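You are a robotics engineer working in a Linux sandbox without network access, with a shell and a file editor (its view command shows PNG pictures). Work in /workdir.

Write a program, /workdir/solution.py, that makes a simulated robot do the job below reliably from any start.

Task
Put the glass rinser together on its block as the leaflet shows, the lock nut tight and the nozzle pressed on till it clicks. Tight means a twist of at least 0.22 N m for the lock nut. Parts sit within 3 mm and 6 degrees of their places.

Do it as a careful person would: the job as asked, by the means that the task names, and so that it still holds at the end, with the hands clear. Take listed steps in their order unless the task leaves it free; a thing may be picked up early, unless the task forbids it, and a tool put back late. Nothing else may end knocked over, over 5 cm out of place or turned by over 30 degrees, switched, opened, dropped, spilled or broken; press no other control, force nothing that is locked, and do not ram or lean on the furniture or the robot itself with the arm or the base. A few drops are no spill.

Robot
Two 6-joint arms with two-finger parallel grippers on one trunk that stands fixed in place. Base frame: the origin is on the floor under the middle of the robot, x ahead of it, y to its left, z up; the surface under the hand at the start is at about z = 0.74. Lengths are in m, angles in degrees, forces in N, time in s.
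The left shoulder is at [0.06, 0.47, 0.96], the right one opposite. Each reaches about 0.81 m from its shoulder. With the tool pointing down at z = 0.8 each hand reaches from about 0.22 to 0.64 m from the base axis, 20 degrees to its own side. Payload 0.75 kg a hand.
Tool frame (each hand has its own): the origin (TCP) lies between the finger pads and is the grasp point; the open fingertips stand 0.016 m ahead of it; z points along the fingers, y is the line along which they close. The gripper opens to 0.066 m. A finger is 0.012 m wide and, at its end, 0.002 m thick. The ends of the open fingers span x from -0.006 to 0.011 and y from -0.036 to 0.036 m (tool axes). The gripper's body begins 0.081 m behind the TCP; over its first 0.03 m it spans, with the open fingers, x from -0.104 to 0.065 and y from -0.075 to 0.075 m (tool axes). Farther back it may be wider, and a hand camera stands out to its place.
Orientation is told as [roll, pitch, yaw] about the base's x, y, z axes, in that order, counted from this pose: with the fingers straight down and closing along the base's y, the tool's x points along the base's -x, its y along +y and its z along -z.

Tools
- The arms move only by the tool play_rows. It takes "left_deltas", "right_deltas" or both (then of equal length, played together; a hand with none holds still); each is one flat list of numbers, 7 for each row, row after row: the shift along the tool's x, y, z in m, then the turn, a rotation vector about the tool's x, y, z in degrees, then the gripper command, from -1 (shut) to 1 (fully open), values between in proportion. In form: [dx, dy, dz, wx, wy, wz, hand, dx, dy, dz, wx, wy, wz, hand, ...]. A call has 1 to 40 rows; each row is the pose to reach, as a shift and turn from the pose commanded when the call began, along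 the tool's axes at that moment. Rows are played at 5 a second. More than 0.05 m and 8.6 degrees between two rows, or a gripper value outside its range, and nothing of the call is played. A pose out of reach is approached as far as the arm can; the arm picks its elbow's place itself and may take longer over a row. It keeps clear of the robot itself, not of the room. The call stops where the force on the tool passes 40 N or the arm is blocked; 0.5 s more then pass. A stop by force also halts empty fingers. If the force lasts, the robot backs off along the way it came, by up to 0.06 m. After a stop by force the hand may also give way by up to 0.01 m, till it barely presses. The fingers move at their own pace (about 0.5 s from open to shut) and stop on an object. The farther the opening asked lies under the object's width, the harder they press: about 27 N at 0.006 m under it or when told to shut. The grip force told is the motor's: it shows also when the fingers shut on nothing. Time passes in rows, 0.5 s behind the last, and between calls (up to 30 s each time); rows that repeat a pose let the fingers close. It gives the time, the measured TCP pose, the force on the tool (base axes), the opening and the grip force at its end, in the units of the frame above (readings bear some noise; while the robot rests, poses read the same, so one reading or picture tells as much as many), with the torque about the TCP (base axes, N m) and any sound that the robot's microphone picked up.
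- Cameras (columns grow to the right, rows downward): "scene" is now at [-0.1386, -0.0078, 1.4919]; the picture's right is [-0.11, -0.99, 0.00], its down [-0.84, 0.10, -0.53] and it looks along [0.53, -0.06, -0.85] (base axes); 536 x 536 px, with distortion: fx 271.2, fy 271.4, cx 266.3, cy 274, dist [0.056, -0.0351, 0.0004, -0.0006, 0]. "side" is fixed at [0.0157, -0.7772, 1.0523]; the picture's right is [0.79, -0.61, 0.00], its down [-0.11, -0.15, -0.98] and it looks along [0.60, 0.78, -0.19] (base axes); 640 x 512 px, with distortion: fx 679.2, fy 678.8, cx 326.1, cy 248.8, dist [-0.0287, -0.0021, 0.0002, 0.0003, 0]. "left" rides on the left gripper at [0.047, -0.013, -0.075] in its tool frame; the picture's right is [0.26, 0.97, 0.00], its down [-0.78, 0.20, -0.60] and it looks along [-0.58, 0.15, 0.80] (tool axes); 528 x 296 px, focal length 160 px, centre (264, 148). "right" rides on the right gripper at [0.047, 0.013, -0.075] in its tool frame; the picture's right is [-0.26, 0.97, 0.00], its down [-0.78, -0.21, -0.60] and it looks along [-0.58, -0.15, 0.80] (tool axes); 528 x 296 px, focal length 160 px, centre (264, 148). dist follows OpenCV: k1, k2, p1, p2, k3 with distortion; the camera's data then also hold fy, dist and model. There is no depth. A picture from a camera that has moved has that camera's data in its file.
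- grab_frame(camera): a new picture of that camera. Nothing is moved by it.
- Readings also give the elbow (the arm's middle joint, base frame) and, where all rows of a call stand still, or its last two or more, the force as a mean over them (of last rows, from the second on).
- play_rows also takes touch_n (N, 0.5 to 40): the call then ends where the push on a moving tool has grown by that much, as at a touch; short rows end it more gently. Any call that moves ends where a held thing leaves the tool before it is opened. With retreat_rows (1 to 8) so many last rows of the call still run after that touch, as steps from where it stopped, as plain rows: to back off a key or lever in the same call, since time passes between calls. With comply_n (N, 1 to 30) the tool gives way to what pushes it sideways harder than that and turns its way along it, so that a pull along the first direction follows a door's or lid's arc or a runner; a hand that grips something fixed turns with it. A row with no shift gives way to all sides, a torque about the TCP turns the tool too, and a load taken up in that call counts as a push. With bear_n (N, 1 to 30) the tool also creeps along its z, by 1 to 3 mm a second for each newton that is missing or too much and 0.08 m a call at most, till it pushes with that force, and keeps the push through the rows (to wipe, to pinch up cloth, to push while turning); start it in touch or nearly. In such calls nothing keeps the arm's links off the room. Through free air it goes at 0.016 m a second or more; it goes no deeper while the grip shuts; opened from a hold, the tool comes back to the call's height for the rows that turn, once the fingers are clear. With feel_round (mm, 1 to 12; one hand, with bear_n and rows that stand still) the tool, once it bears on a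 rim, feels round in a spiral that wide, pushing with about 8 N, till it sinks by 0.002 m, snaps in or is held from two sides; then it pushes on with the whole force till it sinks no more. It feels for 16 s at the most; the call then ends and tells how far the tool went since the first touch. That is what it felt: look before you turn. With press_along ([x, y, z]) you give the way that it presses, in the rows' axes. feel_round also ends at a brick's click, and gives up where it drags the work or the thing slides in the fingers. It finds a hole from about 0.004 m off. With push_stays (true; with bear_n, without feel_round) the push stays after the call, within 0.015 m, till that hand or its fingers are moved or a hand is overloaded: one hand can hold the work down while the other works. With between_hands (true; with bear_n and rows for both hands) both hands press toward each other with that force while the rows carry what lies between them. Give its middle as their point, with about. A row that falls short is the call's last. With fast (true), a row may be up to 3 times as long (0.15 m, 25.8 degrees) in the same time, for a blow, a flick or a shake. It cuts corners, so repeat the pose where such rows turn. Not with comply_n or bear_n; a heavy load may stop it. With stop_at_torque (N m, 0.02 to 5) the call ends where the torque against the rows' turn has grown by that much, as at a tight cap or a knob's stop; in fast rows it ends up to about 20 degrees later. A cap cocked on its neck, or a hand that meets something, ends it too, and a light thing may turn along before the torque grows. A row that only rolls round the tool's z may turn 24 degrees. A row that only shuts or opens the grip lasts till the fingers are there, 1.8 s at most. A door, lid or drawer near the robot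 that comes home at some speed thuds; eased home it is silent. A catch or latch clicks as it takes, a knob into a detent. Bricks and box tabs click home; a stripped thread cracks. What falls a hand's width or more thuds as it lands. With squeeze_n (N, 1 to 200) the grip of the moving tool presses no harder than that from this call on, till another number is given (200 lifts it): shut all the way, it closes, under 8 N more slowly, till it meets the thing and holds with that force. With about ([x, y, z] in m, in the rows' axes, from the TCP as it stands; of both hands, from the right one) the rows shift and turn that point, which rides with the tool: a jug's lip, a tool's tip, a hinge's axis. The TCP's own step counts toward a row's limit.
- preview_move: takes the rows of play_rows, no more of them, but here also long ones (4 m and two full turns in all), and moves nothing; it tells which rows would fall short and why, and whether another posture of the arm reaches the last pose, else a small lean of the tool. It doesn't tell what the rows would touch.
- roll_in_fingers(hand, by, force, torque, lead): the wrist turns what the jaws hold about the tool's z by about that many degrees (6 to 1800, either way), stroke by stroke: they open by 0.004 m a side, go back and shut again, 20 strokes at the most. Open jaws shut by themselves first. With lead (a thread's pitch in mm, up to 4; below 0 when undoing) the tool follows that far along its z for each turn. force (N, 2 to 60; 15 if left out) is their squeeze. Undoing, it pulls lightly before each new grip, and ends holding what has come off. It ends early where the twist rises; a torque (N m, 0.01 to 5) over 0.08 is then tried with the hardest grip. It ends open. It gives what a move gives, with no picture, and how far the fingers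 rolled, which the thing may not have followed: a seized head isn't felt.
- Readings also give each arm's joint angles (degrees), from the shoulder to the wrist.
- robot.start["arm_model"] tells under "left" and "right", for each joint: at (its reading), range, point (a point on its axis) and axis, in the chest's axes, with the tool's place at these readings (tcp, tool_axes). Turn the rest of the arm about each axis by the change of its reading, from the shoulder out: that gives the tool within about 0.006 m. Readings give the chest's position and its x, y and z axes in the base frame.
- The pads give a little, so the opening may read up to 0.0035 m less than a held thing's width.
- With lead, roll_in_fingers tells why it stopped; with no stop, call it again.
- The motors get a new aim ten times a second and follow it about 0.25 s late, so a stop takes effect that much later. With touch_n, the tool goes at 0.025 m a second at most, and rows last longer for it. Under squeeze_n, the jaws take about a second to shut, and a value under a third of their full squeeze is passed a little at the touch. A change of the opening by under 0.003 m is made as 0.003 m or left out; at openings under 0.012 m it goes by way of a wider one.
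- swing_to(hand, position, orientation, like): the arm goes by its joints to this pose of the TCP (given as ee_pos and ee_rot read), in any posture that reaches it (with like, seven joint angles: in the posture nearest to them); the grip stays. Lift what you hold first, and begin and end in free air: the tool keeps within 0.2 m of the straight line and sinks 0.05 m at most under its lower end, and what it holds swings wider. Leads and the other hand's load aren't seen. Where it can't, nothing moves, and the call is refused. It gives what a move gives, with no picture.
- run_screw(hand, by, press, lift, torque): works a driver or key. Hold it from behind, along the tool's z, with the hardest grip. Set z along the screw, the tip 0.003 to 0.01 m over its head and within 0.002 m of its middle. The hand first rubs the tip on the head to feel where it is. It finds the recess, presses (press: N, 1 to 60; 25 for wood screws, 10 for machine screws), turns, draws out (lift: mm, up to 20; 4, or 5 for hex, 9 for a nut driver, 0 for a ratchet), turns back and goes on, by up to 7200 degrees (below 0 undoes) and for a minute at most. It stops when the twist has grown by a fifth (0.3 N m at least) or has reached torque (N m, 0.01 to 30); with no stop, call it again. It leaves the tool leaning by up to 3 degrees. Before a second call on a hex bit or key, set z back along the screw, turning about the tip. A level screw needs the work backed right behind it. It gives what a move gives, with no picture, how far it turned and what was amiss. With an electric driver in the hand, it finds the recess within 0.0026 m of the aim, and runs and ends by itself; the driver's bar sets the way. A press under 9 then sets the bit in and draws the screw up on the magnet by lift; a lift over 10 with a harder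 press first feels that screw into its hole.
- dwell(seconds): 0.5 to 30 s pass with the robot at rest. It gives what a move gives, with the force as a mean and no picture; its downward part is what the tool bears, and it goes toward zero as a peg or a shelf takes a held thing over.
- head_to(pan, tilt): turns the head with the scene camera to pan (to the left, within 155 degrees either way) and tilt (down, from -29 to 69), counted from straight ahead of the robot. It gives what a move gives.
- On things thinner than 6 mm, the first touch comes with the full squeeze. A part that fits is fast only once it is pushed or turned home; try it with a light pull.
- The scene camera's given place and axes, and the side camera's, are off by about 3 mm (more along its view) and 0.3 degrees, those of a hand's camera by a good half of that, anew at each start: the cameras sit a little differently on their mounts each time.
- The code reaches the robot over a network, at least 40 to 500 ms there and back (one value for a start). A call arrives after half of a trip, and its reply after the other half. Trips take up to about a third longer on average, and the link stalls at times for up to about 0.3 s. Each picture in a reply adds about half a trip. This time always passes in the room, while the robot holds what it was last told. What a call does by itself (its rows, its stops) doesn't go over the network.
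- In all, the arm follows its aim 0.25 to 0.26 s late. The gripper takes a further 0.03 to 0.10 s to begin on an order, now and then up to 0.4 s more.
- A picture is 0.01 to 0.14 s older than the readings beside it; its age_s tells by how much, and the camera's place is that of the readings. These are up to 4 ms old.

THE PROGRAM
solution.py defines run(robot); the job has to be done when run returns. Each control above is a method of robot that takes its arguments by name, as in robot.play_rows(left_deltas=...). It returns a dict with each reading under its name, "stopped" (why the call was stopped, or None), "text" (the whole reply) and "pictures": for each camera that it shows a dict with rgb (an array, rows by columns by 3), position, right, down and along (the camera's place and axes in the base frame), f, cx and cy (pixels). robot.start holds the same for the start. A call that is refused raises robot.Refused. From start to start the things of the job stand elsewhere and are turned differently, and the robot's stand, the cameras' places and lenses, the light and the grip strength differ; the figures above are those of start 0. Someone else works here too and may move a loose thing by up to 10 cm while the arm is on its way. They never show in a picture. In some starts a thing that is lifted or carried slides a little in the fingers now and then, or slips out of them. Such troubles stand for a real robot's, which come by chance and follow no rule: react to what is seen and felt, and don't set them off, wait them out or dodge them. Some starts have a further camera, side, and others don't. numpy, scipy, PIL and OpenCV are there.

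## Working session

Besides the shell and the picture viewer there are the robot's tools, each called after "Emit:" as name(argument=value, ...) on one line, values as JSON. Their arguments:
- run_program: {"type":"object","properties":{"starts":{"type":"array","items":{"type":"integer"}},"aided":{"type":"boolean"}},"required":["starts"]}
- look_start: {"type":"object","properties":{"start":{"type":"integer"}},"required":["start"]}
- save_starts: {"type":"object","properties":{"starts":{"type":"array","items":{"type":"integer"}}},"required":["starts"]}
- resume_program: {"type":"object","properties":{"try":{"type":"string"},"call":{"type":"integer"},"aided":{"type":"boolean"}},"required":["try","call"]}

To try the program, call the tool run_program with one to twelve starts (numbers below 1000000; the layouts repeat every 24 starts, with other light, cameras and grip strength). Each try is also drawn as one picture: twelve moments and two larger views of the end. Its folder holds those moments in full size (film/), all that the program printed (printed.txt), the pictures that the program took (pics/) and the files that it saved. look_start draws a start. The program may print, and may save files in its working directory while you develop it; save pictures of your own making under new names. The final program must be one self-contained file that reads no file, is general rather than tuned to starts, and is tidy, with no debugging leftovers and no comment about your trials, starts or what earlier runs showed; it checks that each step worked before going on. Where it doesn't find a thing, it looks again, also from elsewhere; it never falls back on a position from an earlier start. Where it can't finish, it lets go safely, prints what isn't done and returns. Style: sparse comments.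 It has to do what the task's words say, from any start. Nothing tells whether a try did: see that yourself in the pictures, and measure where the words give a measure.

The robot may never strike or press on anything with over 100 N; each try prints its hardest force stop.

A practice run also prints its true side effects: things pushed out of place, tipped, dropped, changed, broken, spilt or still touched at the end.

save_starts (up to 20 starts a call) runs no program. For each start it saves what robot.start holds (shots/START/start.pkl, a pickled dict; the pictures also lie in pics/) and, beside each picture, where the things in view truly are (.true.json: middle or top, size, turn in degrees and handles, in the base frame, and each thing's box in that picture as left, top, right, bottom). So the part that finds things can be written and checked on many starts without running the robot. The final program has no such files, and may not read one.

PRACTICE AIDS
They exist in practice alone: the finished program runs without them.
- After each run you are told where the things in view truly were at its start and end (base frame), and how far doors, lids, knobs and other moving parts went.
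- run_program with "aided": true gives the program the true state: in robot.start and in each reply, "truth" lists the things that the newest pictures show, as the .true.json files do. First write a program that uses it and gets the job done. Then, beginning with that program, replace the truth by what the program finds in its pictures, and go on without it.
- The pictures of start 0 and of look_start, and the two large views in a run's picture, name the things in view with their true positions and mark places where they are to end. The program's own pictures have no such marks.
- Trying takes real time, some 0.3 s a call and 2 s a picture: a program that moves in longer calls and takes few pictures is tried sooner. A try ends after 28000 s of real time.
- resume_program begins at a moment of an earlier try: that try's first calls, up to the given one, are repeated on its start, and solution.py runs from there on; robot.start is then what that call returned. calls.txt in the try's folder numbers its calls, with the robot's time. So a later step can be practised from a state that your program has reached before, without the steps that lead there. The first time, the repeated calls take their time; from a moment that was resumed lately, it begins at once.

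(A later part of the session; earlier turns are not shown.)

```bash
cd /workdir/runs/004_start0; ls -R . ; cat calls.txt; cut -c1-1500 printed.txt | head -70
```

```text
.:
calls.txt
film
film.png
pics
printed.txt
solution.py

./film:
00_0s.png
01_0s.png
02_6s.png
03_6s.png
04_6s.png
05_9s.png
06_9s.png
07_21s.png
08_21s.png
09_21s.png
10_21s.png
11_21s.png

./pics:
000_left.json
000_left.png
000_right.json
000_right.png
000_scene.json
000_scene.png
000_side.json
000_side.png
004_left.json
004_left.png
009_right.json
009_right.png
010_scene.json
010_scene.png
011_side.json
011_side.png
1 1.1 s play_rows
2 1.4 s preview_move
3 2.7 s swing_to
4 3.0 s grab_frame
5 5.0 s dwell
6 6.4 s head_to
7 8.8 s swing_to
8 9.0 s grab_frame
9 9.5 s grab_frame
10 9.9 s grab_frame
11 20.9 s dwell
['Refused', 'start']
dict_keys(['stopped', 'text', 'time_s', 'left_ee_pos', 'left_ee_rot', 'left_contact_force', 'left_moment', 'left_grip_width', 'left_finger_force', 'left_joint angles', 'left_elbow', 'right_ee_pos', 'right_ee_rot', 'right_contact_force', 'right_moment', 'right_grip_width', 'right_finger_force', 'right_joint angles', 'right_elbow', 'chest position', 'chest axes', 'head pan, tilt', 'truth', 'pictures', 'arm_model'])
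1.062387228012085 time_s: 1.1
left_ee_pos: [0.3438, 0.0777, 0.9705]
left_ee_rot: [0.4, 0.3, -0.3]
left_contact_force: [0.8, -0.7, 2.7]
left_moment: [0.01, 0.01, -0.05]
left_grip_width: 0.066
left_finger_force: 0.1
left_joint angles: [54.1, 26.6, 0.0, 69.3, 0.1, 84.6, 53.7]
left_elbow: [0.17, 0.318, 1.2009]
right_ee_pos: [0.3166, -0.1568, 1.0221]
right_ee_rot: [-0.9, 0.9, 0.3]
right_contact_force: [-1.1, -1.5, 0.2]
right_moment: [0.05, -0.05, -0.03]
right_grip_width: 0.066
right_finger_force: 0.2
right_joint angles: [50.6, 9.9, 0.0, 84.6, 0.1, 86.8, 50.3]
right_elbow: [0.1299, -0.385, 1.245]
left joints allow a turn about the tool's z of: [220.0, -120.0]
chest position: [-0.0, -0.0002, 0.96]
chest axes: [[1.0, 0.0, 0.0], [0.0, 1.0, 0.0], [0.0, 0.0, 1.0]]
head pan, tilt: [-6.5, 58.1] dict_keys(['stopped', 'text', 'time_s', 'left_ee_pos', 'left_ee_rot', 'left_contact_force', 'left_moment', 'left_grip_width', 'left_finger_force', 'left_joint angles', 'left_elbow', 'right_ee_pos', 'right_ee_rot', 'right_contact_force', 'right_moment', 'right_grip_width', 'right_finger_force', 'right_joint angles', 'right_elbow', "left joints allow a turn about the tool's z of", 'chest position', 'chest axes', 'head pan, tilt', 'truth', 'pictures']) dict_keys([])
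[{'name': 'holding block', 'centre': [0.502, -0.051, 0.76], 'size': [0.12, 0.12, 0.04], 'yaw': -92.0, 'tilt': 0, 'foot_top_z': [0.74, 0.78]}, {'name': 'valve body', 'centre': [0.458, 0.085, 0.769], 'size': [0.04, 0.04, 0.05], 'yaw': -90.0, 'tilt': 0, 'foot_top_z': [0.744, 0.794]}, {'name': 'valve ball', 'centre': [0.579, 0.32, 0.746], 'size': [0.012, 0.012, 0.012], 'yaw': -176.0, 'tilt': 0, 'foot_top_z': [0.74, 0.752]}, {'name': 'valve spring', 'centre': [0.523, 0.303, 0.749], 'size': [0.012, 0.012, 0.018], 'yaw': -96.0, 'tilt': 0, 'foot_top_z': [0.74, 0.758]}, {'name': 'plunger', 'centre': [0.443, 0.169, 0.771], 'size': [0.014, 0.014, 0.054], 'yaw': 10.0, 'tilt': 0, 'foot_top_z': [0.744, 0.798]}, {'name': 'rubber seal', 'centre': [0.538, 0.157, 0.755], 'size': [0.05, 0.048, 0.004], 'yaw': -90.0, 'tilt': 0, 'foot_top_z': [0.753, 0.757]}, {'name': 'drip dish', 'centre': [0.599, -0.31, 0.754], 'size': [0.127, 0.127, 0.02], 'yaw': -92.0, 'tilt': 0, 'foot_top_z': [0.744, 0.764]}, {'name': 'fibre washer', 'centre': [0.538, 0.079, 0.754], 'size': [0.04, 0.038, 0.003], 'yaw': -90.0, 'tilt': 0, 'foot_top_z': [0.753, 0.756]}, {'name': 'rubber boot', 'centre': [0.437, 0.263, 0.752], 'size': [0.027, 0.025, 0.016], 'yaw': -60.0, 'tilt': 0, 'foot_top_z': [0.744, 0.76]}, {'name': 'press star', 'centre': [0.482, -0.213, 0.76], 'size': [0.089, 0.094, 0.008], 'yaw': -92.0, 'tilt': 0, 'foot_top_z': [0.756, 0.764]}, {'name': 'lock nut', 'centre': [0.643, 0.244, 0.75], 'size': [0.038, 0.036, 0.0
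0.5269405841827393 {'stopped': None, 'text': 'left hand would fall short: row 1, 2 (row 1: the arm is stretched; short by 0.068 m and 0.0 degrees; no clear posture reaches the last pose from here)', 'left hand would fall short': 'row 1, 2 (row 1: the arm is stretched; short by 0.068 m and 0.0 degrees; no clear posture reaches the last pose from here)', 'truth': [{'name': 'holding block', 'centre': [0.502, -0.051, 0.76], 'size': [0.12, 0.12, 0.04], 'yaw': -92.0, 'tilt': 0, 'foot_top_z': [0.74, 0.78]}, {'name': 'valve body', 'centre': [0.458, 0.085, 0.769], 'size': [0.04, 0.04, 0.05], 'yaw': -90.0, 'tilt': 0, 'foot_top_z': [0.744, 0.794]}, {'name': 'valve ball', 'centre': [0.579, 0.32, 0.746], 'size': [0.012, 0.012, 0.012], 'yaw': -176.0, 'tilt': 0, 'foot_top_z': [0.74, 0.752]}, {'name': 'valve spring', 'centre': [0.523, 0.303, 0.749], 'size': [0.012, 0.012, 0.018], 'yaw': -96.0, 'tilt': 0, 'foot_top_z': [0.74, 0.758]}, {'name': 'plunger', 'centre': [0.443, 0.169, 0.771], 'size': [0.014, 0.014, 0.054], 'yaw': 10.0, 'tilt': 0, 'foot_top_z': [0.744, 0.798]}, {'name': 'rubber seal', 'centre': [0.538, 0.157, 0.755], 'size': [0.05, 0.048, 0.004], 'yaw': -90.0, 'tilt': 0, 'foot_top_z': [0.753, 0.757]}, {'name': 'drip dish', 'centre': [0.599, -0.31, 0.754], 'size': [0.127, 0.127, 0.02], 'yaw': -92.0, 'tilt': 0, 'foot_top_z': [0.744, 0.764]}, {'name': 'fibre washer', 'centre': [0.538, 0.079, 0.754], 'size': [0.04, 0.038, 0.003], 'yaw': -90.0, 'tilt': 0, 'foot_top_z': [0.753, 0.756]}, {
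1.0684361457824707 time_s: 2.7
left_ee_pos: [0.4969, 0.1577, 0.8496]
left_ee_rot: [1.1, 1.4, 0.8]
left_contact_force: [-6.4, 4.7, -0.1]
left_moment: [0.05, 0.0, 0.04]
left_grip_width: 0.066
left_finger_force: 0.0
left_joint angles: [35.6, 45.0, 0.0, 60.6, 0.0, 76.1, 36.3]
left_elbow: [0.2669, 0.3221, 1.13]
right_ee_pos: [0.3166, -0.1568, 1.0221]
right_ee_rot: [-0.9, 0.9, 0.3]
right_contact_force: [-0.8, -0.6, -1.1]
right_moment: [0.02, -0.01, -0.09]
right_grip_width: 0.066
right_finger_force: 0.0
right_joint angles: [50.6, 9.9, 0.0, 84.6, 0.2, 86.8, 50.3]
right_elbow: [0.1299, -0.385, 1.245]
chest position: [-0.0, -0.0002, 0.96]
chest axes: [[1.0, 0.0, 0.0], [0.0, 1.0, 0.0], [0.0, 0.0, 1.0]]
head pan, tilt: [-6.5, 58.1]
1.111337661743164 taken dict_keys(['stopped', 'text', 'taken', 'truth', 'pictures'])
[{'name': 'holding block', 'centre': [0.502, -0.051, 0.76], 'size': [0.12, 0.12, 0.04], 'yaw': -92.0, 'tilt': 0, 'foot_top_z': [0.74, 0.78]}, {'name': 'valve body', 'centre': [0.458, 0.085, 0.769], 'size': [0.04, 0.04, 0.05], 'yaw': -90.0, 'tilt': 0, 'foot_top_z': [0.744, 0.794]}, {'name': 'valve ball', 'centre': [0.579, 0.32, 0.746], 'size': [0.012, 0.012, 0.012], 'yaw': -176.0, 'tilt': 0, 'foot_top_z': [0.74, 0.752]}, {'name': 'valve spring', 'centre': [0.523, 0.303, 0.749], 'size': [0.012, 0.012, 0.018], 'yaw': -96.0, 'tilt': 0, 'foot_top_z': [0.74, 0.758]}, {'name': 'plunger', 'centre': [0.443, 0.169, 0.771], 'size': [0.014, 0.014, 0.054], 'yaw': 10.0, 'tilt': 0, 'foot_top_z': [0.744, 0.798]}, {'name': 'rubber seal', 'centre': [0.538, 0.157, 0.755], 'size': [0.05, 0.048, 0.004], 'yaw': -90.0, 'tilt': 0, 'foot_top_z': [0.753, 0.757]}, {'name': 'drip dish', 'centre': [0.599, -0.31, 0.754], 'size': [0.127, 0.127, 0.02], 'yaw': -92.0, 'tilt': 0, 'foot_top_z': [0.744, 0.764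]}, {'name': 'fibre washer', 'centre': [0.538, 0.079, 0.754], 'size': [0.04, 0.038, 0.003], 'yaw': -90.0, 'tilt': 0, 'foot_top_z': [0.753, 0.756]}, {'name': 'rubber boot', 'centre': [0.437, 0.263, 0.752], 'size': [0.027, 0.025, 0.016], 'yaw': -60.0, 'tilt': 0, 'foot_top_z': [0.744, 0.76]}, {'name': 'press star', 'centre': [0.482, -0.213, 0.76], 'size': [0.089, 0.094, 0.008], 'yaw': -92.0, 'tilt': 0, 'foot_top_z': [0.756, 0.764]}, {'name': 'lock nut', 'centre': [0.643, 0.244, 0.75], 'size': [0.038, 0.036, 0.0
1.274238109588623 time_s: 5.0
left_ee_pos: [0.4964, 0.1554, 0.8497]
left_ee_rot: [1.0, 1.2, 0.5]
left_contact_force: [-6.1, 3.9, -1.0]
left_mean force: [-6.54, 4.62, 0.09]
left_moment: [0.06, 0.04, 0.06]
left_grip_width: 0.066
left_finger_force: 0.1
left_joint angles: [35.8, 45.1, 0.0, 60.4, 0.0, 76.1, 36.3]
left_elbow: [0.266, 0.321, 1.13]
right_ee_pos: [0.3167, -0.1567, 1.0222]
right_ee_rot: [-0.9, 0.9, 0.3]
right_contact_force: [-1.3, -1.1, -0.2]
right_mean force: [-0.96, -0.94, -0.35]
right_moment: [0.02, -0.04, -0.01]
right_grip_width: 0.066
right_finger_force: 0.1
right_joint angles: [50.6, 9.9, 0.0, 84.5, 0.2, 86.8, 50.3]
right_elbow: [0.1299, -0.385, 1.245]
chest position: [-0.0, -0.0002, 0.96]
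chest axes: [[1.0, 0.0, 0.0], [0.0, 1.0, 0.0], [0.0, 0.0, 1.0]]
head pan, tilt: [-6.5, 58.1]
1.0731098651885986 time_s: 6.4
```

View /workdir/runs/004_start0/film.png

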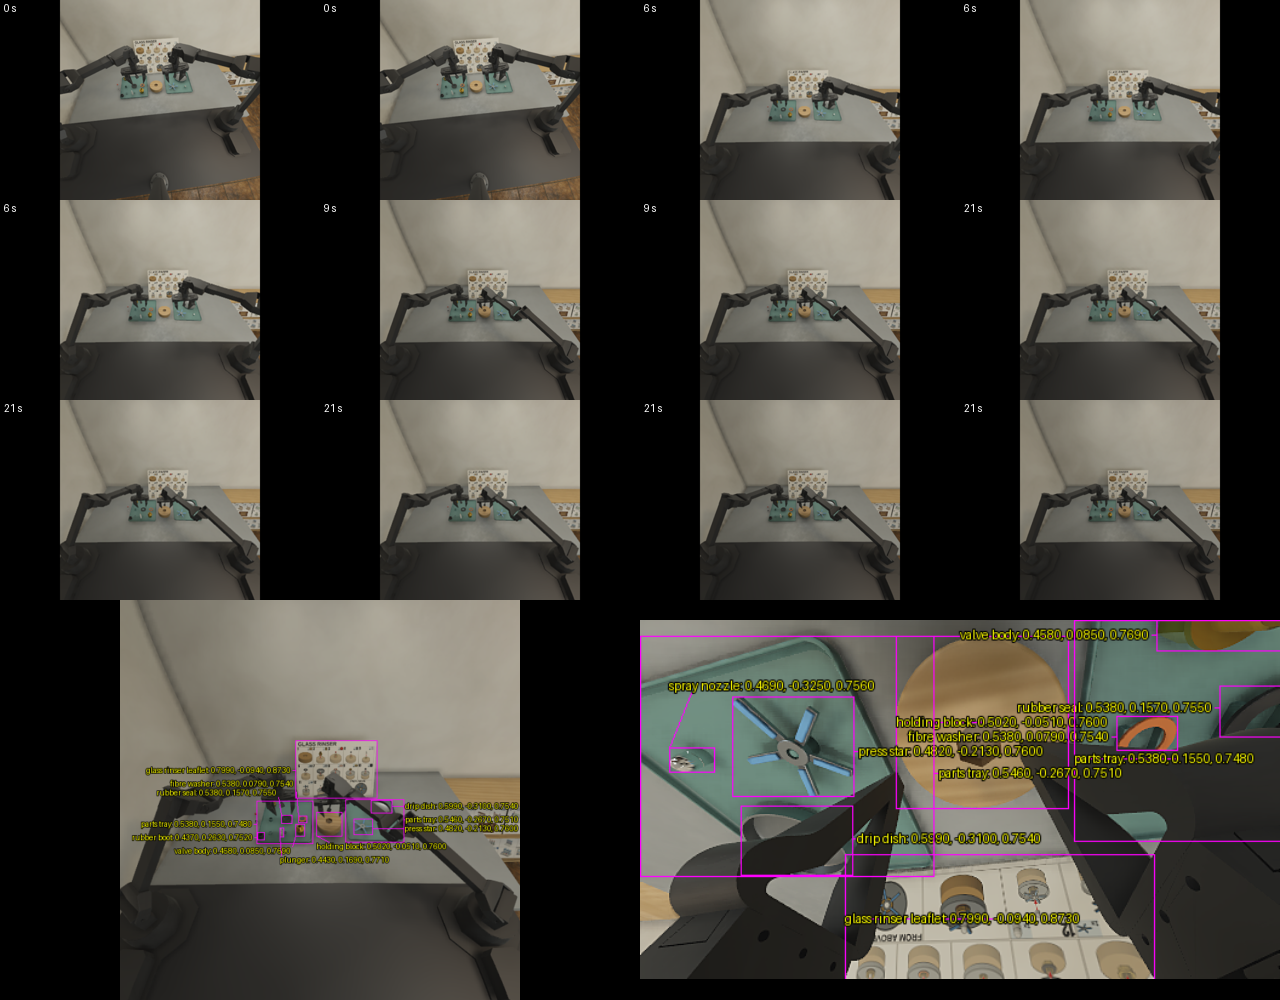

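```bash
mkdir -p /workdir/src; cd /workdir/src; cat > kin.py <<'E'
import numpy as np
import cv2
from scipy.spatial.transform import Rotation

# ---------------------------------------------------------------- geometry
UP = np.array([0.0, 0.0, 1.0])
DOWN_POSE = np.diag([-1.0, 1.0, -1.0])
SIDE = {'left': 1.0, 'right': -1.0}
UPPER, CRANK, FORE, HAND = 0.30585, np.radians(11.227), 0.3, 0.1997


def rot(vector):
    return cv2.Rodrigues(np.asarray(vector, float))[0]


def rotvec(R):
    return Rotation.from_matrix(R).as_rotvec()


def rot_y(a):
    c, s = np.cos(a), np.sin(a)
    return np.array([[c, 0, s], [0, 1, 0], [-s, 0, c]])


def rot_z(a):
    c, s = np.cos(a), np.sin(a)
    return np.array([[c, -s, 0], [s, c, 0], [0, 0, 1]])


def frame(R=np.eye(3), p=(0, 0, 0)):
    T = np.eye(4)
    T[:3, :3], T[:3, 3] = R, p
    return T


def inverse(T):
    return frame(T[:3, :3].T, -T[:3, :3].T @ T[:3, 3])


def apply(T, points):
    return np.asarray(points) @ T[:3, :3].T + T[:3, 3]


def shifted(T, by):
    return frame(T[:3, :3], T[:3, 3] + by)


def wrap(angle, period=2 * np.pi):
    return (angle + period / 2) % period - period / 2


def unit(v):
    return v / np.maximum(np.linalg.norm(v, axis=-1, keepdims=True), 1e-12)


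def shoulder(hand):
    return np.array([0.06, 0.47 * SIDE[hand], 0.96])


def chain(hand, q):
    """Tool frame, and the points and axes of the six joints."""
    p = shoulder(hand)
    R1 = rot_z(q[0])
    elbow = p + R1 @ rot_y(q[1] + CRANK)[:, 2] * UPPER
    R3 = R1 @ rot_y(q[1] + q[2])
    wrist = elbow + R3[:, 2] * FORE
    R5 = R3 @ rot_z(q[3]) @ rot_y(q[4])
    tool = frame(R5 @ rot_z(q[5]), wrist + R5[:, 2] * HAND)
    points = np.array([p, p, elbow, wrist, wrist, wrist])
    axes = np.array([UP, R1[:, 1], R1[:, 1], R3[:, 2], R5[:, 1], R5[:, 2]])
    return tool, points, axes


def forward(hand, q):
    return chain(hand, q)[0]


def stretch(hand, T):
    return np.linalg.norm(T[:3, 3] - HAND * T[:3, 2] - shoulder(hand))


def joints(hand, T):
    w = T[:3, 3] - HAND * T[:3, 2] - shoulder(hand)
    d = min(np.linalg.norm(w), UPPER + FORE - 1e-6)
    q0 = np.arctan2(w[1], w[0])
    bend = np.arccos((d * d - UPPER ** 2 - FORE ** 2) / (2 * UPPER * FORE))
    lean = np.arctan2(np.hypot(w[0], w[1]), w[2]) - np.arctan2(FORE * np.sin(bend), UPPER + FORE * np.cos(bend))
    M = (rot_z(q0) @ rot_y(lean + bend)).T @ T[:3, :3]
    return np.array([q0, lean - CRANK, bend + CRANK, np.arctan2(M[1, 2], M[0, 2]),
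                     np.arccos(np.clip(M[2, 2], -1, 1)), np.arctan2(M[2, 1], -M[2, 0])])


def read_pose(reply, hand):
    R = Rotation.from_euler('xyz', reply[hand + '_ee_rot'], degrees=True).as_matrix()
    return frame(R @ DOWN_POSE, reply[hand + '_ee_pos'])


def tool_pose(p, yaw, lean=0.0):
    """Fingers down, leaning so that they point along yaw; they close across it."""
    return frame(rot_z(yaw) @ rot_y(-lean) @ DOWN_POSE, p)


def bearing(hand, p):
    return np.arctan2(p[1] - shoulder(hand)[1], p[0] - shoulder(hand)[0])
E
cd /workdir; python3 - <<'E'
import sys,pickle; sys.path.insert(0,'src')
from kin import *
np.set_printoptions(precision=4,suppress=True,linewidth=160)
for h in ('left','right'):
  Ms=[]
  for s in range(24):
    d=pickle.load(open(f'/workdir/shots/{s}/start.pkl','rb'))
    am=d['arm_model'][h]
    T=frame(np.array(am['tool_axes']).T,np.array(am['tcp'])+[0,0,.96])
    p=d['pictures'][h]; C=frame(np.array([p['right'],p['down'],p['along']]).T,p['position'])
    M=inverse(read_pose(d,h))@C; Ms.append(M)
    if s<4 or s==14:
        print(np.degrees(joints(h,T)), am['at'], np.array(am['tool_axes'])@(np.array(am['point'][5])-am['tcp']), (T[:3,3]-read_pose(d,h)[:3,3])*1000)
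  print(np.mean(Ms,0).round(5).tolist()); print(np.std(Ms,0))
E
```

```text
[-54.0856  26.6819  62.9117  -0.0114  91.7094 -53.7733] [54.08, 26.69, 0.0, 62.89, 0.05, 91.75, 53.72] [-0.0001 -0.     -0.1997] [ 0.1 -0.1 -0.1]
[-50.685   10.6759  84.797   -0.018   85.771  -50.5758] [50.68, 10.69, 0.0, 84.78, 0.05, 85.81, 50.53] [-0.     -0.0001 -0.1998] [ 0.2 -0.2 -0.1]
[-41.2516  10.2715  79.8452  -0.0035  91.0691 -41.0904] [41.25, 10.29, 0.0, 79.82, 0.03, 91.12, 41.04] [-0.0001  0.     -0.1997] [0. 0. 0.]
[-51.7842  16.1307  73.7513  -0.0071  91.378  -51.6201] [51.78, 16.14, 0.0, 73.74, 0.04, 91.41, 51.57] [-0.0001  0.     -0.1998] [-0.1  0.   0.2]
[48.489   2.8408 99.9146  0.1381 78.7337 48.4076] [-48.48, 2.86, 0.0, 99.88, -0.17, 78.79, -48.43] [-0.0001  0.     -0.1998] [-0.1  0.   0. ]
[[0.25585, -0.77588, -0.57669, 0.04706], [0.96672, 0.20539, 0.15255, -0.01246], [9e-05, -0.59651, 0.80261, -0.07504], [0.0, 0.0, 0.0, 1.0]]
[[0.0011 0.0006 0.0008 0.0004]
 [0.0003 0.001  0.0011 0.0005]
 [0.0011 0.0007 0.0005 0.0002]
 [0.     0.     0.     0.    ]]
[50.621   9.9037 84.613   0.0567 86.6787 50.3424] [50.62, 9.92, 0.0, 84.58, 0.09, 86.73, 50.29] [-0.0001  0.     -0.1997] [0. 0. 0.]
[52.6646 20.0537 70.162   0.0098 90.9808 52.2449] [52.65, 20.06, 0.0, 70.15, 0.04, 91.01, 52.19] [-0.0001  0.     -0.1997] [0. 0. 0.]
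[42.8277 16.2068 80.0499 -0.0387 84.9742 42.6164] [42.82, 16.22, 0.0, 80.02, -0.01, 85.02, 42.56] [-0.     -0.     -0.1998] [-0.1 -0.1 -0.1]
[51.2676 13.2499 74.2671  0.0641 93.5112 51.0137] [51.26, 13.27, 0.0, 74.24, 0.1, 93.55, 50.96] [-0.0001  0.0001 -0.1997] [ 0.   0.1 -0. ]
[52.4945 19.5301 77.7796  0.0312 83.9201 52.2551] [52.49, 19.54, 0.0, 77.75, 0.07, 83.96, 52.2] [-0.0001  0.0001 -0.1998] [0.2 0.  0.2]
[[-0.25614, -0.77583, -0.57661, 0.04713], [0.96665, -0.20545, -0.15294, 0.01263], [0.00019, -0.59656, 0.80257, -0.07538], [0.0, 0.0, 0.0, 1.0]]
[[0.001  0.0006 0.0009 0.0004]
 [0.0003 0.001  0.0011 0.0004]
 [0.001  0.0009 0.0007 0.0002]
 [0.     0.     0.     0.    ]]
```

```bash
cd /workdir/src; cat > devlog.py <<'E'

import pickle, time
class Logged:
    def __init__(s, robot):
        s.r = robot; s.start = robot.start; s.Refused = robot.Refused; s.log = [('start', {}, s.strip(robot.start), {})]; s.note = {}; s.t0 = time.time()
    def strip(s, r):
        d = {k: v for k, v in r.items() if k not in ('pictures',)}
        d['pictures'] = {c: {k: v for k, v in p.items() if k != 'rgb'} for c, p in r.get('pictures', {}).items()}
        return d
    def __getattr__(s, n):
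        f = getattr(s.r, n)
        def g(**k):
            r = f(**k); s.note['wall'] = time.time() - s.t0; s.log.append((n, k, s.strip(r), dict(s.note))); return r
        return g
    def save(s):
        pickle.dump(s.log, open('log.pkl', 'wb')); print('wall', round(time.time() - s.t0))
E
cat > simplearm.py <<'E'

class Arm:
    def __init__(s, robot, hand):
        s.robot, s.hand = robot, hand; s.cmd = None; s.grip = 1.0
    def swing(s, T):
        e = Rotation.from_matrix(T[:3, :3] @ DOWN_POSE).as_euler('xyz', degrees=True)
        s.cmd = T; s.robot.note[s.hand] = T
        return s.robot.swing_to(hand=s.hand, position=T[:3, 3].tolist(), orientation=e.tolist())
    def rows(s, T, n, hold):
        D = inverse(s.cmd) @ T; v = np.degrees(rotvec(D[:3, :3])); out = []
        for i in list(range(1, n + 1)) + [n] * hold:
            out += [*(D[:3, 3] * i / n), *(v * i / n), s.grip]
        s.cmd = T; s.robot.note[s.hand] = T
        return [float(x) for x in out]
    def need(s, T, step=0.04):
        D = inverse(s.cmd) @ T
        return int(max(1, np.ceil(np.linalg.norm(D[:3, 3]) / step), np.ceil(np.degrees(np.linalg.norm(rotvec(D[:3, :3]))) / 8)))
    def go(s, T, hold=0, step=0.04, **k):
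        return s.robot.play_rows(**{s.hand + '_deltas': s.rows(T, s.need(T, step), hold)}, **k)
def both(L, TL, R, TR, hold=0):
    n = max(L.need(TL), R.need(TR))
    return L.robot.play_rows(left_deltas=L.rows(TL, n, hold), right_deltas=R.rows(TR, n, hold))
def reach(hand, p, dyaw=0, lean=0):
    y = bearing(hand, p)
    while stretch(hand, tool_pose(p, y, np.radians(lean))) > 0.585 and lean < 60: lean += 1
    return tool_pose(p, y, np.radians(lean)) @ frame(rot_z(np.radians(dyaw)))
E
cat > exp1.py <<'E'

def run(robot):
    robot = Logged(robot)
    try: go(robot)
    finally: robot.save()
def go(robot):
    rng = np.random.default_rng(1)
    tr = {t['name']: np.array(t['centre']) for t in robot.start['truth']}
    L, R = Arm(robot, 'left'), Arm(robot, 'right')
    L.swing(reach('left', [0.42, 0.3, 0.93])); R.swing(reach('right', [0.42, -0.3, 0.93]))
    for g in (1, 0.5, 0, -0.5, -1):
        L.grip = R.grip = g
        both(L, L.cmd, R, R.cmd, hold=2); robot.grab_frame(camera='left'); robot.grab_frame(camera='right')
    L.grip = R.grip = 1
    q = {a: joints(a.hand, a.cmd) for a in (L, R)}
    for d in [3, 3.3, 3.6, 3.3, 3.0, 2.7, 2.4, 2.1, 1.8, 1.4, 1.0, 0.5, 0, -1, -3, -2, -1, 0, 0]:
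        both(L, forward('left', q[L] + np.radians(d)), R, forward('right', q[R] + np.radians(d)))
        if d in (3, -3):
            for i in range(3): robot.dwell(seconds=0.5)
    yl = tr['rubber seal'][1]; yr = tr['press star'][1] - 0.05
    for i in range(12):
        T = {}
        for a, y in ((L, yl), (R, yr)):
            p = [rng.uniform(0.4, 0.58), y + rng.uniform(-0.08, 0.08), rng.uniform(0.86, 0.92)]
            T[a] = reach(a.hand, p, rng.uniform(-80, 80) * (i % 2), rng.uniform(0, 25) * (i % 3 == 0))
        both(L, T[L], R, T[R], hold=5); robot.grab_frame(camera='left'); robot.grab_frame(camera='right')
        if i % 4 == 0: robot.grab_frame(camera='side')
E
cat kin.py devlog.py simplearm.py exp1.py > ../solution.py
```

```text
(no output)
```

Emit:
run_program(starts=[0,1,2,4], aided=true)

```text
start 0: the program ran to its end; ended at 97 s after 84 calls; force stops 0; side effects: none; picture: runs/005_start0/film.png
truly, at the start (base frame, m): holding block middle [0.502, -0.051, 0.76], turned -92.0 degrees; valve body middle [0.458, 0.085, 0.769], turned -90.0 degrees; valve ball middle [0.579, 0.32, 0.746], turned -176.0 degrees; valve spring middle [0.523, 0.303, 0.749], turned -96.0 degrees; plunger middle [0.443, 0.169, 0.771], turned 10.0 degrees; rubber seal middle [0.538, 0.157, 0.755], turned -90.0 degrees; drip dish middle [0.599, -0.31, 0.754], turned -92.0 degrees; fibre washer middle [0.538, 0.079, 0.754], turned -90.0 degrees; rubber boot middle [0.437, 0.263, 0.752], turned -60.0 degrees; press star middle [0.482, -0.213, 0.76], turned -92.0 degrees; lock nut middle [0.643, 0.244, 0.75], turned -95.0 degrees; spray nozzle middle [0.469, -0.325, 0.756], turned -92.0 degrees; parts tray middle [0.538, 0.155, 0.748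], turned -90.0 degrees; parts tray middle [0.546, -0.267, 0.751], turned -92.0 degrees
truly, at the end (base frame, m): holding block middle [0.502, -0.051, 0.76], turned -92.0 degrees; valve body middle [0.458, 0.085, 0.769], turned -90.0 degrees; valve ball middle [0.579, 0.32, 0.746], turned -176.0 degrees; valve spring middle [0.523, 0.303, 0.749], turned -96.0 degrees; plunger middle [0.443, 0.169, 0.771], turned 10.0 degrees; rubber seal middle [0.538, 0.157, 0.755], turned -90.0 degrees; drip dish middle [0.599, -0.31, 0.754], turned -92.0 degrees; fibre washer middle [0.538, 0.079, 0.754], turned -90.0 degrees; rubber boot middle [0.437, 0.263, 0.752], turned -60.0 degrees; press star middle [0.482, -0.213, 0.76], turned -92.0 degrees; lock nut middle [0.643, 0.244, 0.75], turned -95.0 degrees; spray nozzle middle [0.469, -0.325, 0.756], turned -92.0 degrees; parts tray middle [0.538, 0.155, 0.748], turned -90.0 degrees; parts tray middle [0.546, -0.267, 0.751], turned -92.0 degrees; glass rinser leaflet middle [0.799, -0.094, 0.873], turned -89.0 degrees
wall 111

start 1: the program ran to its end; ended at 97 s after 84 calls; force stops 0; side effects: none; picture: runs/005_start1/film.png
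truly, at the start (base frame, m): holding block middle [0.511, 0.049, 0.76], turned -92.0 degrees; valve body middle [0.477, 0.183, 0.769], turned -56.0 degrees; valve ball middle [0.582, 0.268, 0.75], turned -23.0 degrees; valve spring middle [0.558, 0.424, 0.749], turned 87.0 degrees; plunger middle [0.423, 0.304, 0.771], turned 132.0 degrees; rubber seal middle [0.538, 0.257, 0.755], turned -90.0 degrees; drip dish middle [0.594, -0.199, 0.754], turned -88.0 degrees; fibre washer middle [0.538, 0.179, 0.754], turned -90.0 degrees; rubber boot middle [0.396, 0.396, 0.748], turned 135.0 degrees; press star middle [0.47, -0.113, 0.76], turned -88.0 degrees; lock nut middle [0.579, 0.339, 0.75], turned -144.0 degrees; spray nozzle middle [0.465, -0.225, 0.756], turned -88.0 degrees; parts tray middle [0.538, -0.162, 0.751], turned -88.0 degrees; parts tray middle [0.538, 0.255, 0.748], turned -90.0 degrees
truly, at the end (base frame, m): holding block middle [0.511, 0.049, 0.76], turned -92.0 degrees; valve body middle [0.477, 0.183, 0.769], turned -56.0 degrees; valve ball middle [0.582, 0.268, 0.75], turned -23.0 degrees; valve spring middle [0.558, 0.424, 0.749], turned 87.0 degrees; plunger middle [0.423, 0.304, 0.771], turned 132.0 degrees; rubber seal middle [0.538, 0.257, 0.755], turned -90.0 degrees; drip dish middle [0.594, -0.199, 0.754], turned -88.0 degrees; fibre washer middle [0.538, 0.179, 0.754], turned -90.0 degrees; rubber boot middle [0.396, 0.396, 0.748], turned 135.0 degrees; press star middle [0.47, -0.113, 0.76], turned -88.0 degrees; lock nut middle [0.579, 0.339, 0.75], turned -144.0 degrees; spray nozzle middle [0.465, -0.225, 0.756], turned -88.0 degrees; parts tray middle [0.538, 0.255, 0.748], turned -90.0 degrees; parts tray middle [0.538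, -0.162, 0.751], turned -88.0 degrees; glass rinser leaflet middle [0.82, 0.051, 0.873], turned -93.0 degrees
wall 109

start 2: the program ran to its end; ended at 102 s after 84 calls; force stops 0; side effects: none; picture: runs/005_start2/film.png
truly, at the start (base frame, m): holding block middle [0.483, 0.09, 0.76], turned 11.0 degrees; valve body middle [0.591, 0.405, 0.769], turned 143.0 degrees; valve ball middle [0.495, 0.394, 0.75], turned 151.0 degrees; valve spring middle [0.447, 0.243, 0.753], turned 145.0 degrees; plunger middle [0.653, 0.234, 0.771], turned -23.0 degrees; rubber seal middle [0.538, 0.307, 0.755], turned -90.0 degrees; drip dish middle [0.599, -0.169, 0.754], turned -89.0 degrees; fibre washer middle [0.538, 0.229, 0.754], turned -90.0 degrees; rubber boot middle [0.643, 0.324, 0.752], turned -95.0 degrees; press star middle [0.477, -0.079, 0.76], turned -89.0 degrees; lock nut middle [0.468, 0.47, 0.746], turned -30.0 degrees; spray nozzle middle [0.47, -0.191, 0.756], turned -89.0 degrees; parts tray middle [0.544, -0.13, 0.751], turned -89.0 degrees; parts tray middle [0.538, 0.305, 0.748], turned -90.0 degrees
truly, at the end (base frame, m): holding block middle [0.483, 0.09, 0.76], turned 11.0 degrees; valve body middle [0.591, 0.405, 0.769], turned 143.0 degrees; valve ball middle [0.495, 0.394, 0.75], turned 151.0 degrees; valve spring middle [0.447, 0.243, 0.753], turned 145.0 degrees; plunger middle [0.653, 0.234, 0.771], turned -23.0 degrees; rubber seal middle [0.538, 0.307, 0.755], turned -90.0 degrees; drip dish middle [0.599, -0.169, 0.754], turned -89.0 degrees; fibre washer middle [0.538, 0.229, 0.754], turned -90.0 degrees; rubber boot middle [0.643, 0.324, 0.752], turned -95.0 degrees; press star middle [0.477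, -0.079, 0.76], turned -89.0 degrees; lock nut middle [0.468, 0.47, 0.746], turned -30.0 degrees; spray nozzle middle [0.47, -0.191, 0.756], turned -89.0 degrees; parts tray middle [0.538, 0.305, 0.748], turned -90.0 degrees; parts tray middle [0.544, -0.13, 0.751], turned -89.0 degrees; glass rinser leaflet middle [0.818, 0.096, 0.873], turned -89.0 degrees
wall 115

start 4: the program ran to its end; ended at 86 s after 84 calls; force stops 0; side effects: none; picture: runs/005_start4/film.png
truly, at the start (base frame, m): holding block middle [0.529, 0.097, 0.76], turned 100.0 degrees; valve body middle [0.439, 0.231, 0.769], turned -18.0 degrees; valve ball middle [0.417, 0.315, 0.75], turned 58.0 degrees; valve spring middle [0.498, 0.405, 0.753], turned -155.0 degrees; plunger middle [0.611, 0.34, 0.771], turned -175.0 degrees; rubber seal middle [0.538, 0.307, 0.755], turned -90.0 degrees; drip dish middle [0.593, -0.165, 0.754], turned -90.0 degrees; fibre washer middle [0.538, 0.229, 0.754], turned -90.0 degrees; rubber boot middle [0.472, 0.468, 0.748], turned -173.0 degrees; press star middle [0.472, -0.073, 0.76], turned -90.0 degrees; lock nut middle [0.608, 0.277, 0.75], turned 61.0 degrees; spray nozzle middle [0.463, -0.185, 0.756], turned -90.0 degrees; parts tray middle [0.538, -0.125, 0.751], turned -90.0 degrees; parts tray middle [0.538, 0.305, 0.748], turned -90.0 degrees
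truly, at the end (base frame, m): holding block middle [0.529, 0.097, 0.76], turned 100.0 degrees; valve body middle [0.439, 0.231, 0.769], turned -18.0 degrees; valve ball middle [0.417, 0.315, 0.75], turned 58.0 degrees; plunger middle [0.611, 0.34, 0.771], turned -175.0 degrees; rubber seal middle [0.538, 0.307, 0.755], turned -90.0 degrees; drip dish middle [0.593, -0.165, 0.754], turned -90.0 degrees; fibre washer middle [0.538, 0.229, 0.754], turned -90.0 degrees; rubber boot middle [0.472, 0.468, 0.748], turned -173.0 degrees; press star middle [0.472, -0.073, 0.76], turned -90.0 degrees; lock nut middle [0.608, 0.277, 0.75], turned 61.0 degrees; spray nozzle middle [0.463, -0.185, 0.756], turned -90.0 degrees; parts tray middle [0.538, 0.305, 0.748], turned -90.0 degrees; parts tray middle [0.538, -0.125, 0.751], turned -90.0 degrees; glass rinser leaflet middle [0.81, 0.187, 0.873], turned -88.0 degrees
wall 101
```

```bash
ls /workdir/runs /workdir/runs/*start4 /workdir
```

```text
/workdir:
dev
pics
runs
shots
solution.py
src
start0

/workdir/runs:
003_start7
004_start0
005_start0
005_start1
005_start2
005_start4

/workdir/runs/005_start4:
calls.txt
film
film.png
log.pkl
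pics
printed.txt
solution.py
```

```bash
cd /workdir; cat > dev/util.py <<'E'
import sys,pickle,glob,json,os
sys.path.insert(0,'/workdir/src'); sys.path.insert(0,'/workdir/dev')
from kin import *
np.set_printoptions(precision=4,suppress=True,linewidth=180)
def load(run): return pickle.load(open(f'/workdir/runs/{run}/log.pkl','rb'))
def camT(p): return frame(np.array([p['right'],p['down'],p['along']]).T,p['position'])
def montage(ims,cols,out='/workdir/dev/m.png',scale=1):
    ims=[cv2.imread(i) if isinstance(i,str) else i for i in ims]
    if scale!=1: ims=[cv2.resize(i,None,fx=scale,fy=scale,interpolation=cv2.INTER_CUBIC if scale>1 else cv2.INTER_AREA) for i in ims]
    h=max(i.shape[0] for i in ims); w=max(i.shape[1] for i in ims)
    ims=[cv2.copyMakeBorder(i,0,h-i.shape[0],0,w-i.shape[1],cv2.BORDER_CONSTANT) for i in ims]
    while len(ims)%cols: ims.append(np.zeros_like(ims[0]))
    cv2.imwrite(out,np.vstack([np.hstack(ims[i:i+cols]) for i in range(0,len(ims),cols)]))
def label(im,t):
    im=im.copy(); cv2.putText(im,t,(3,14),0,0.45,(0,0,0),3); cv2.putText(im,t,(3,14),0,0.45,(0,255,255),1); return im
E
ls runs/005_start1/pics | grep png | tr '\n' ' '; cd dev; python3 -c "
from util import *
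f=sorted(glob.glob('../runs/005_start1/pics/*left.png'))
montage([label(cv2.imread(x),x[-12:]) for x in f[1:13]],3,scale=1.2)"
```

```text
000_left.png 000_right.png 000_scene.png 000_side.png 004_left.png 005_right.png 008_left.png 009_right.png 011_left.png 012_right.png 015_left.png 016_right.png 018_left.png 019_right.png 055_left.png 056_right.png 057_side.png 060_left.png 061_right.png 064_left.png 065_right.png 067_left.png 068_right.png 071_left.png 072_right.png 073_side.png 075_left.png 076_right.png 079_left.png 080_right.png 083_left.png 084_right.png 086_left.png 087_right.png 088_side.png 091_left.png 092_right.png 095_left.png 096_right.png 098_left.png 099_right.png 
```

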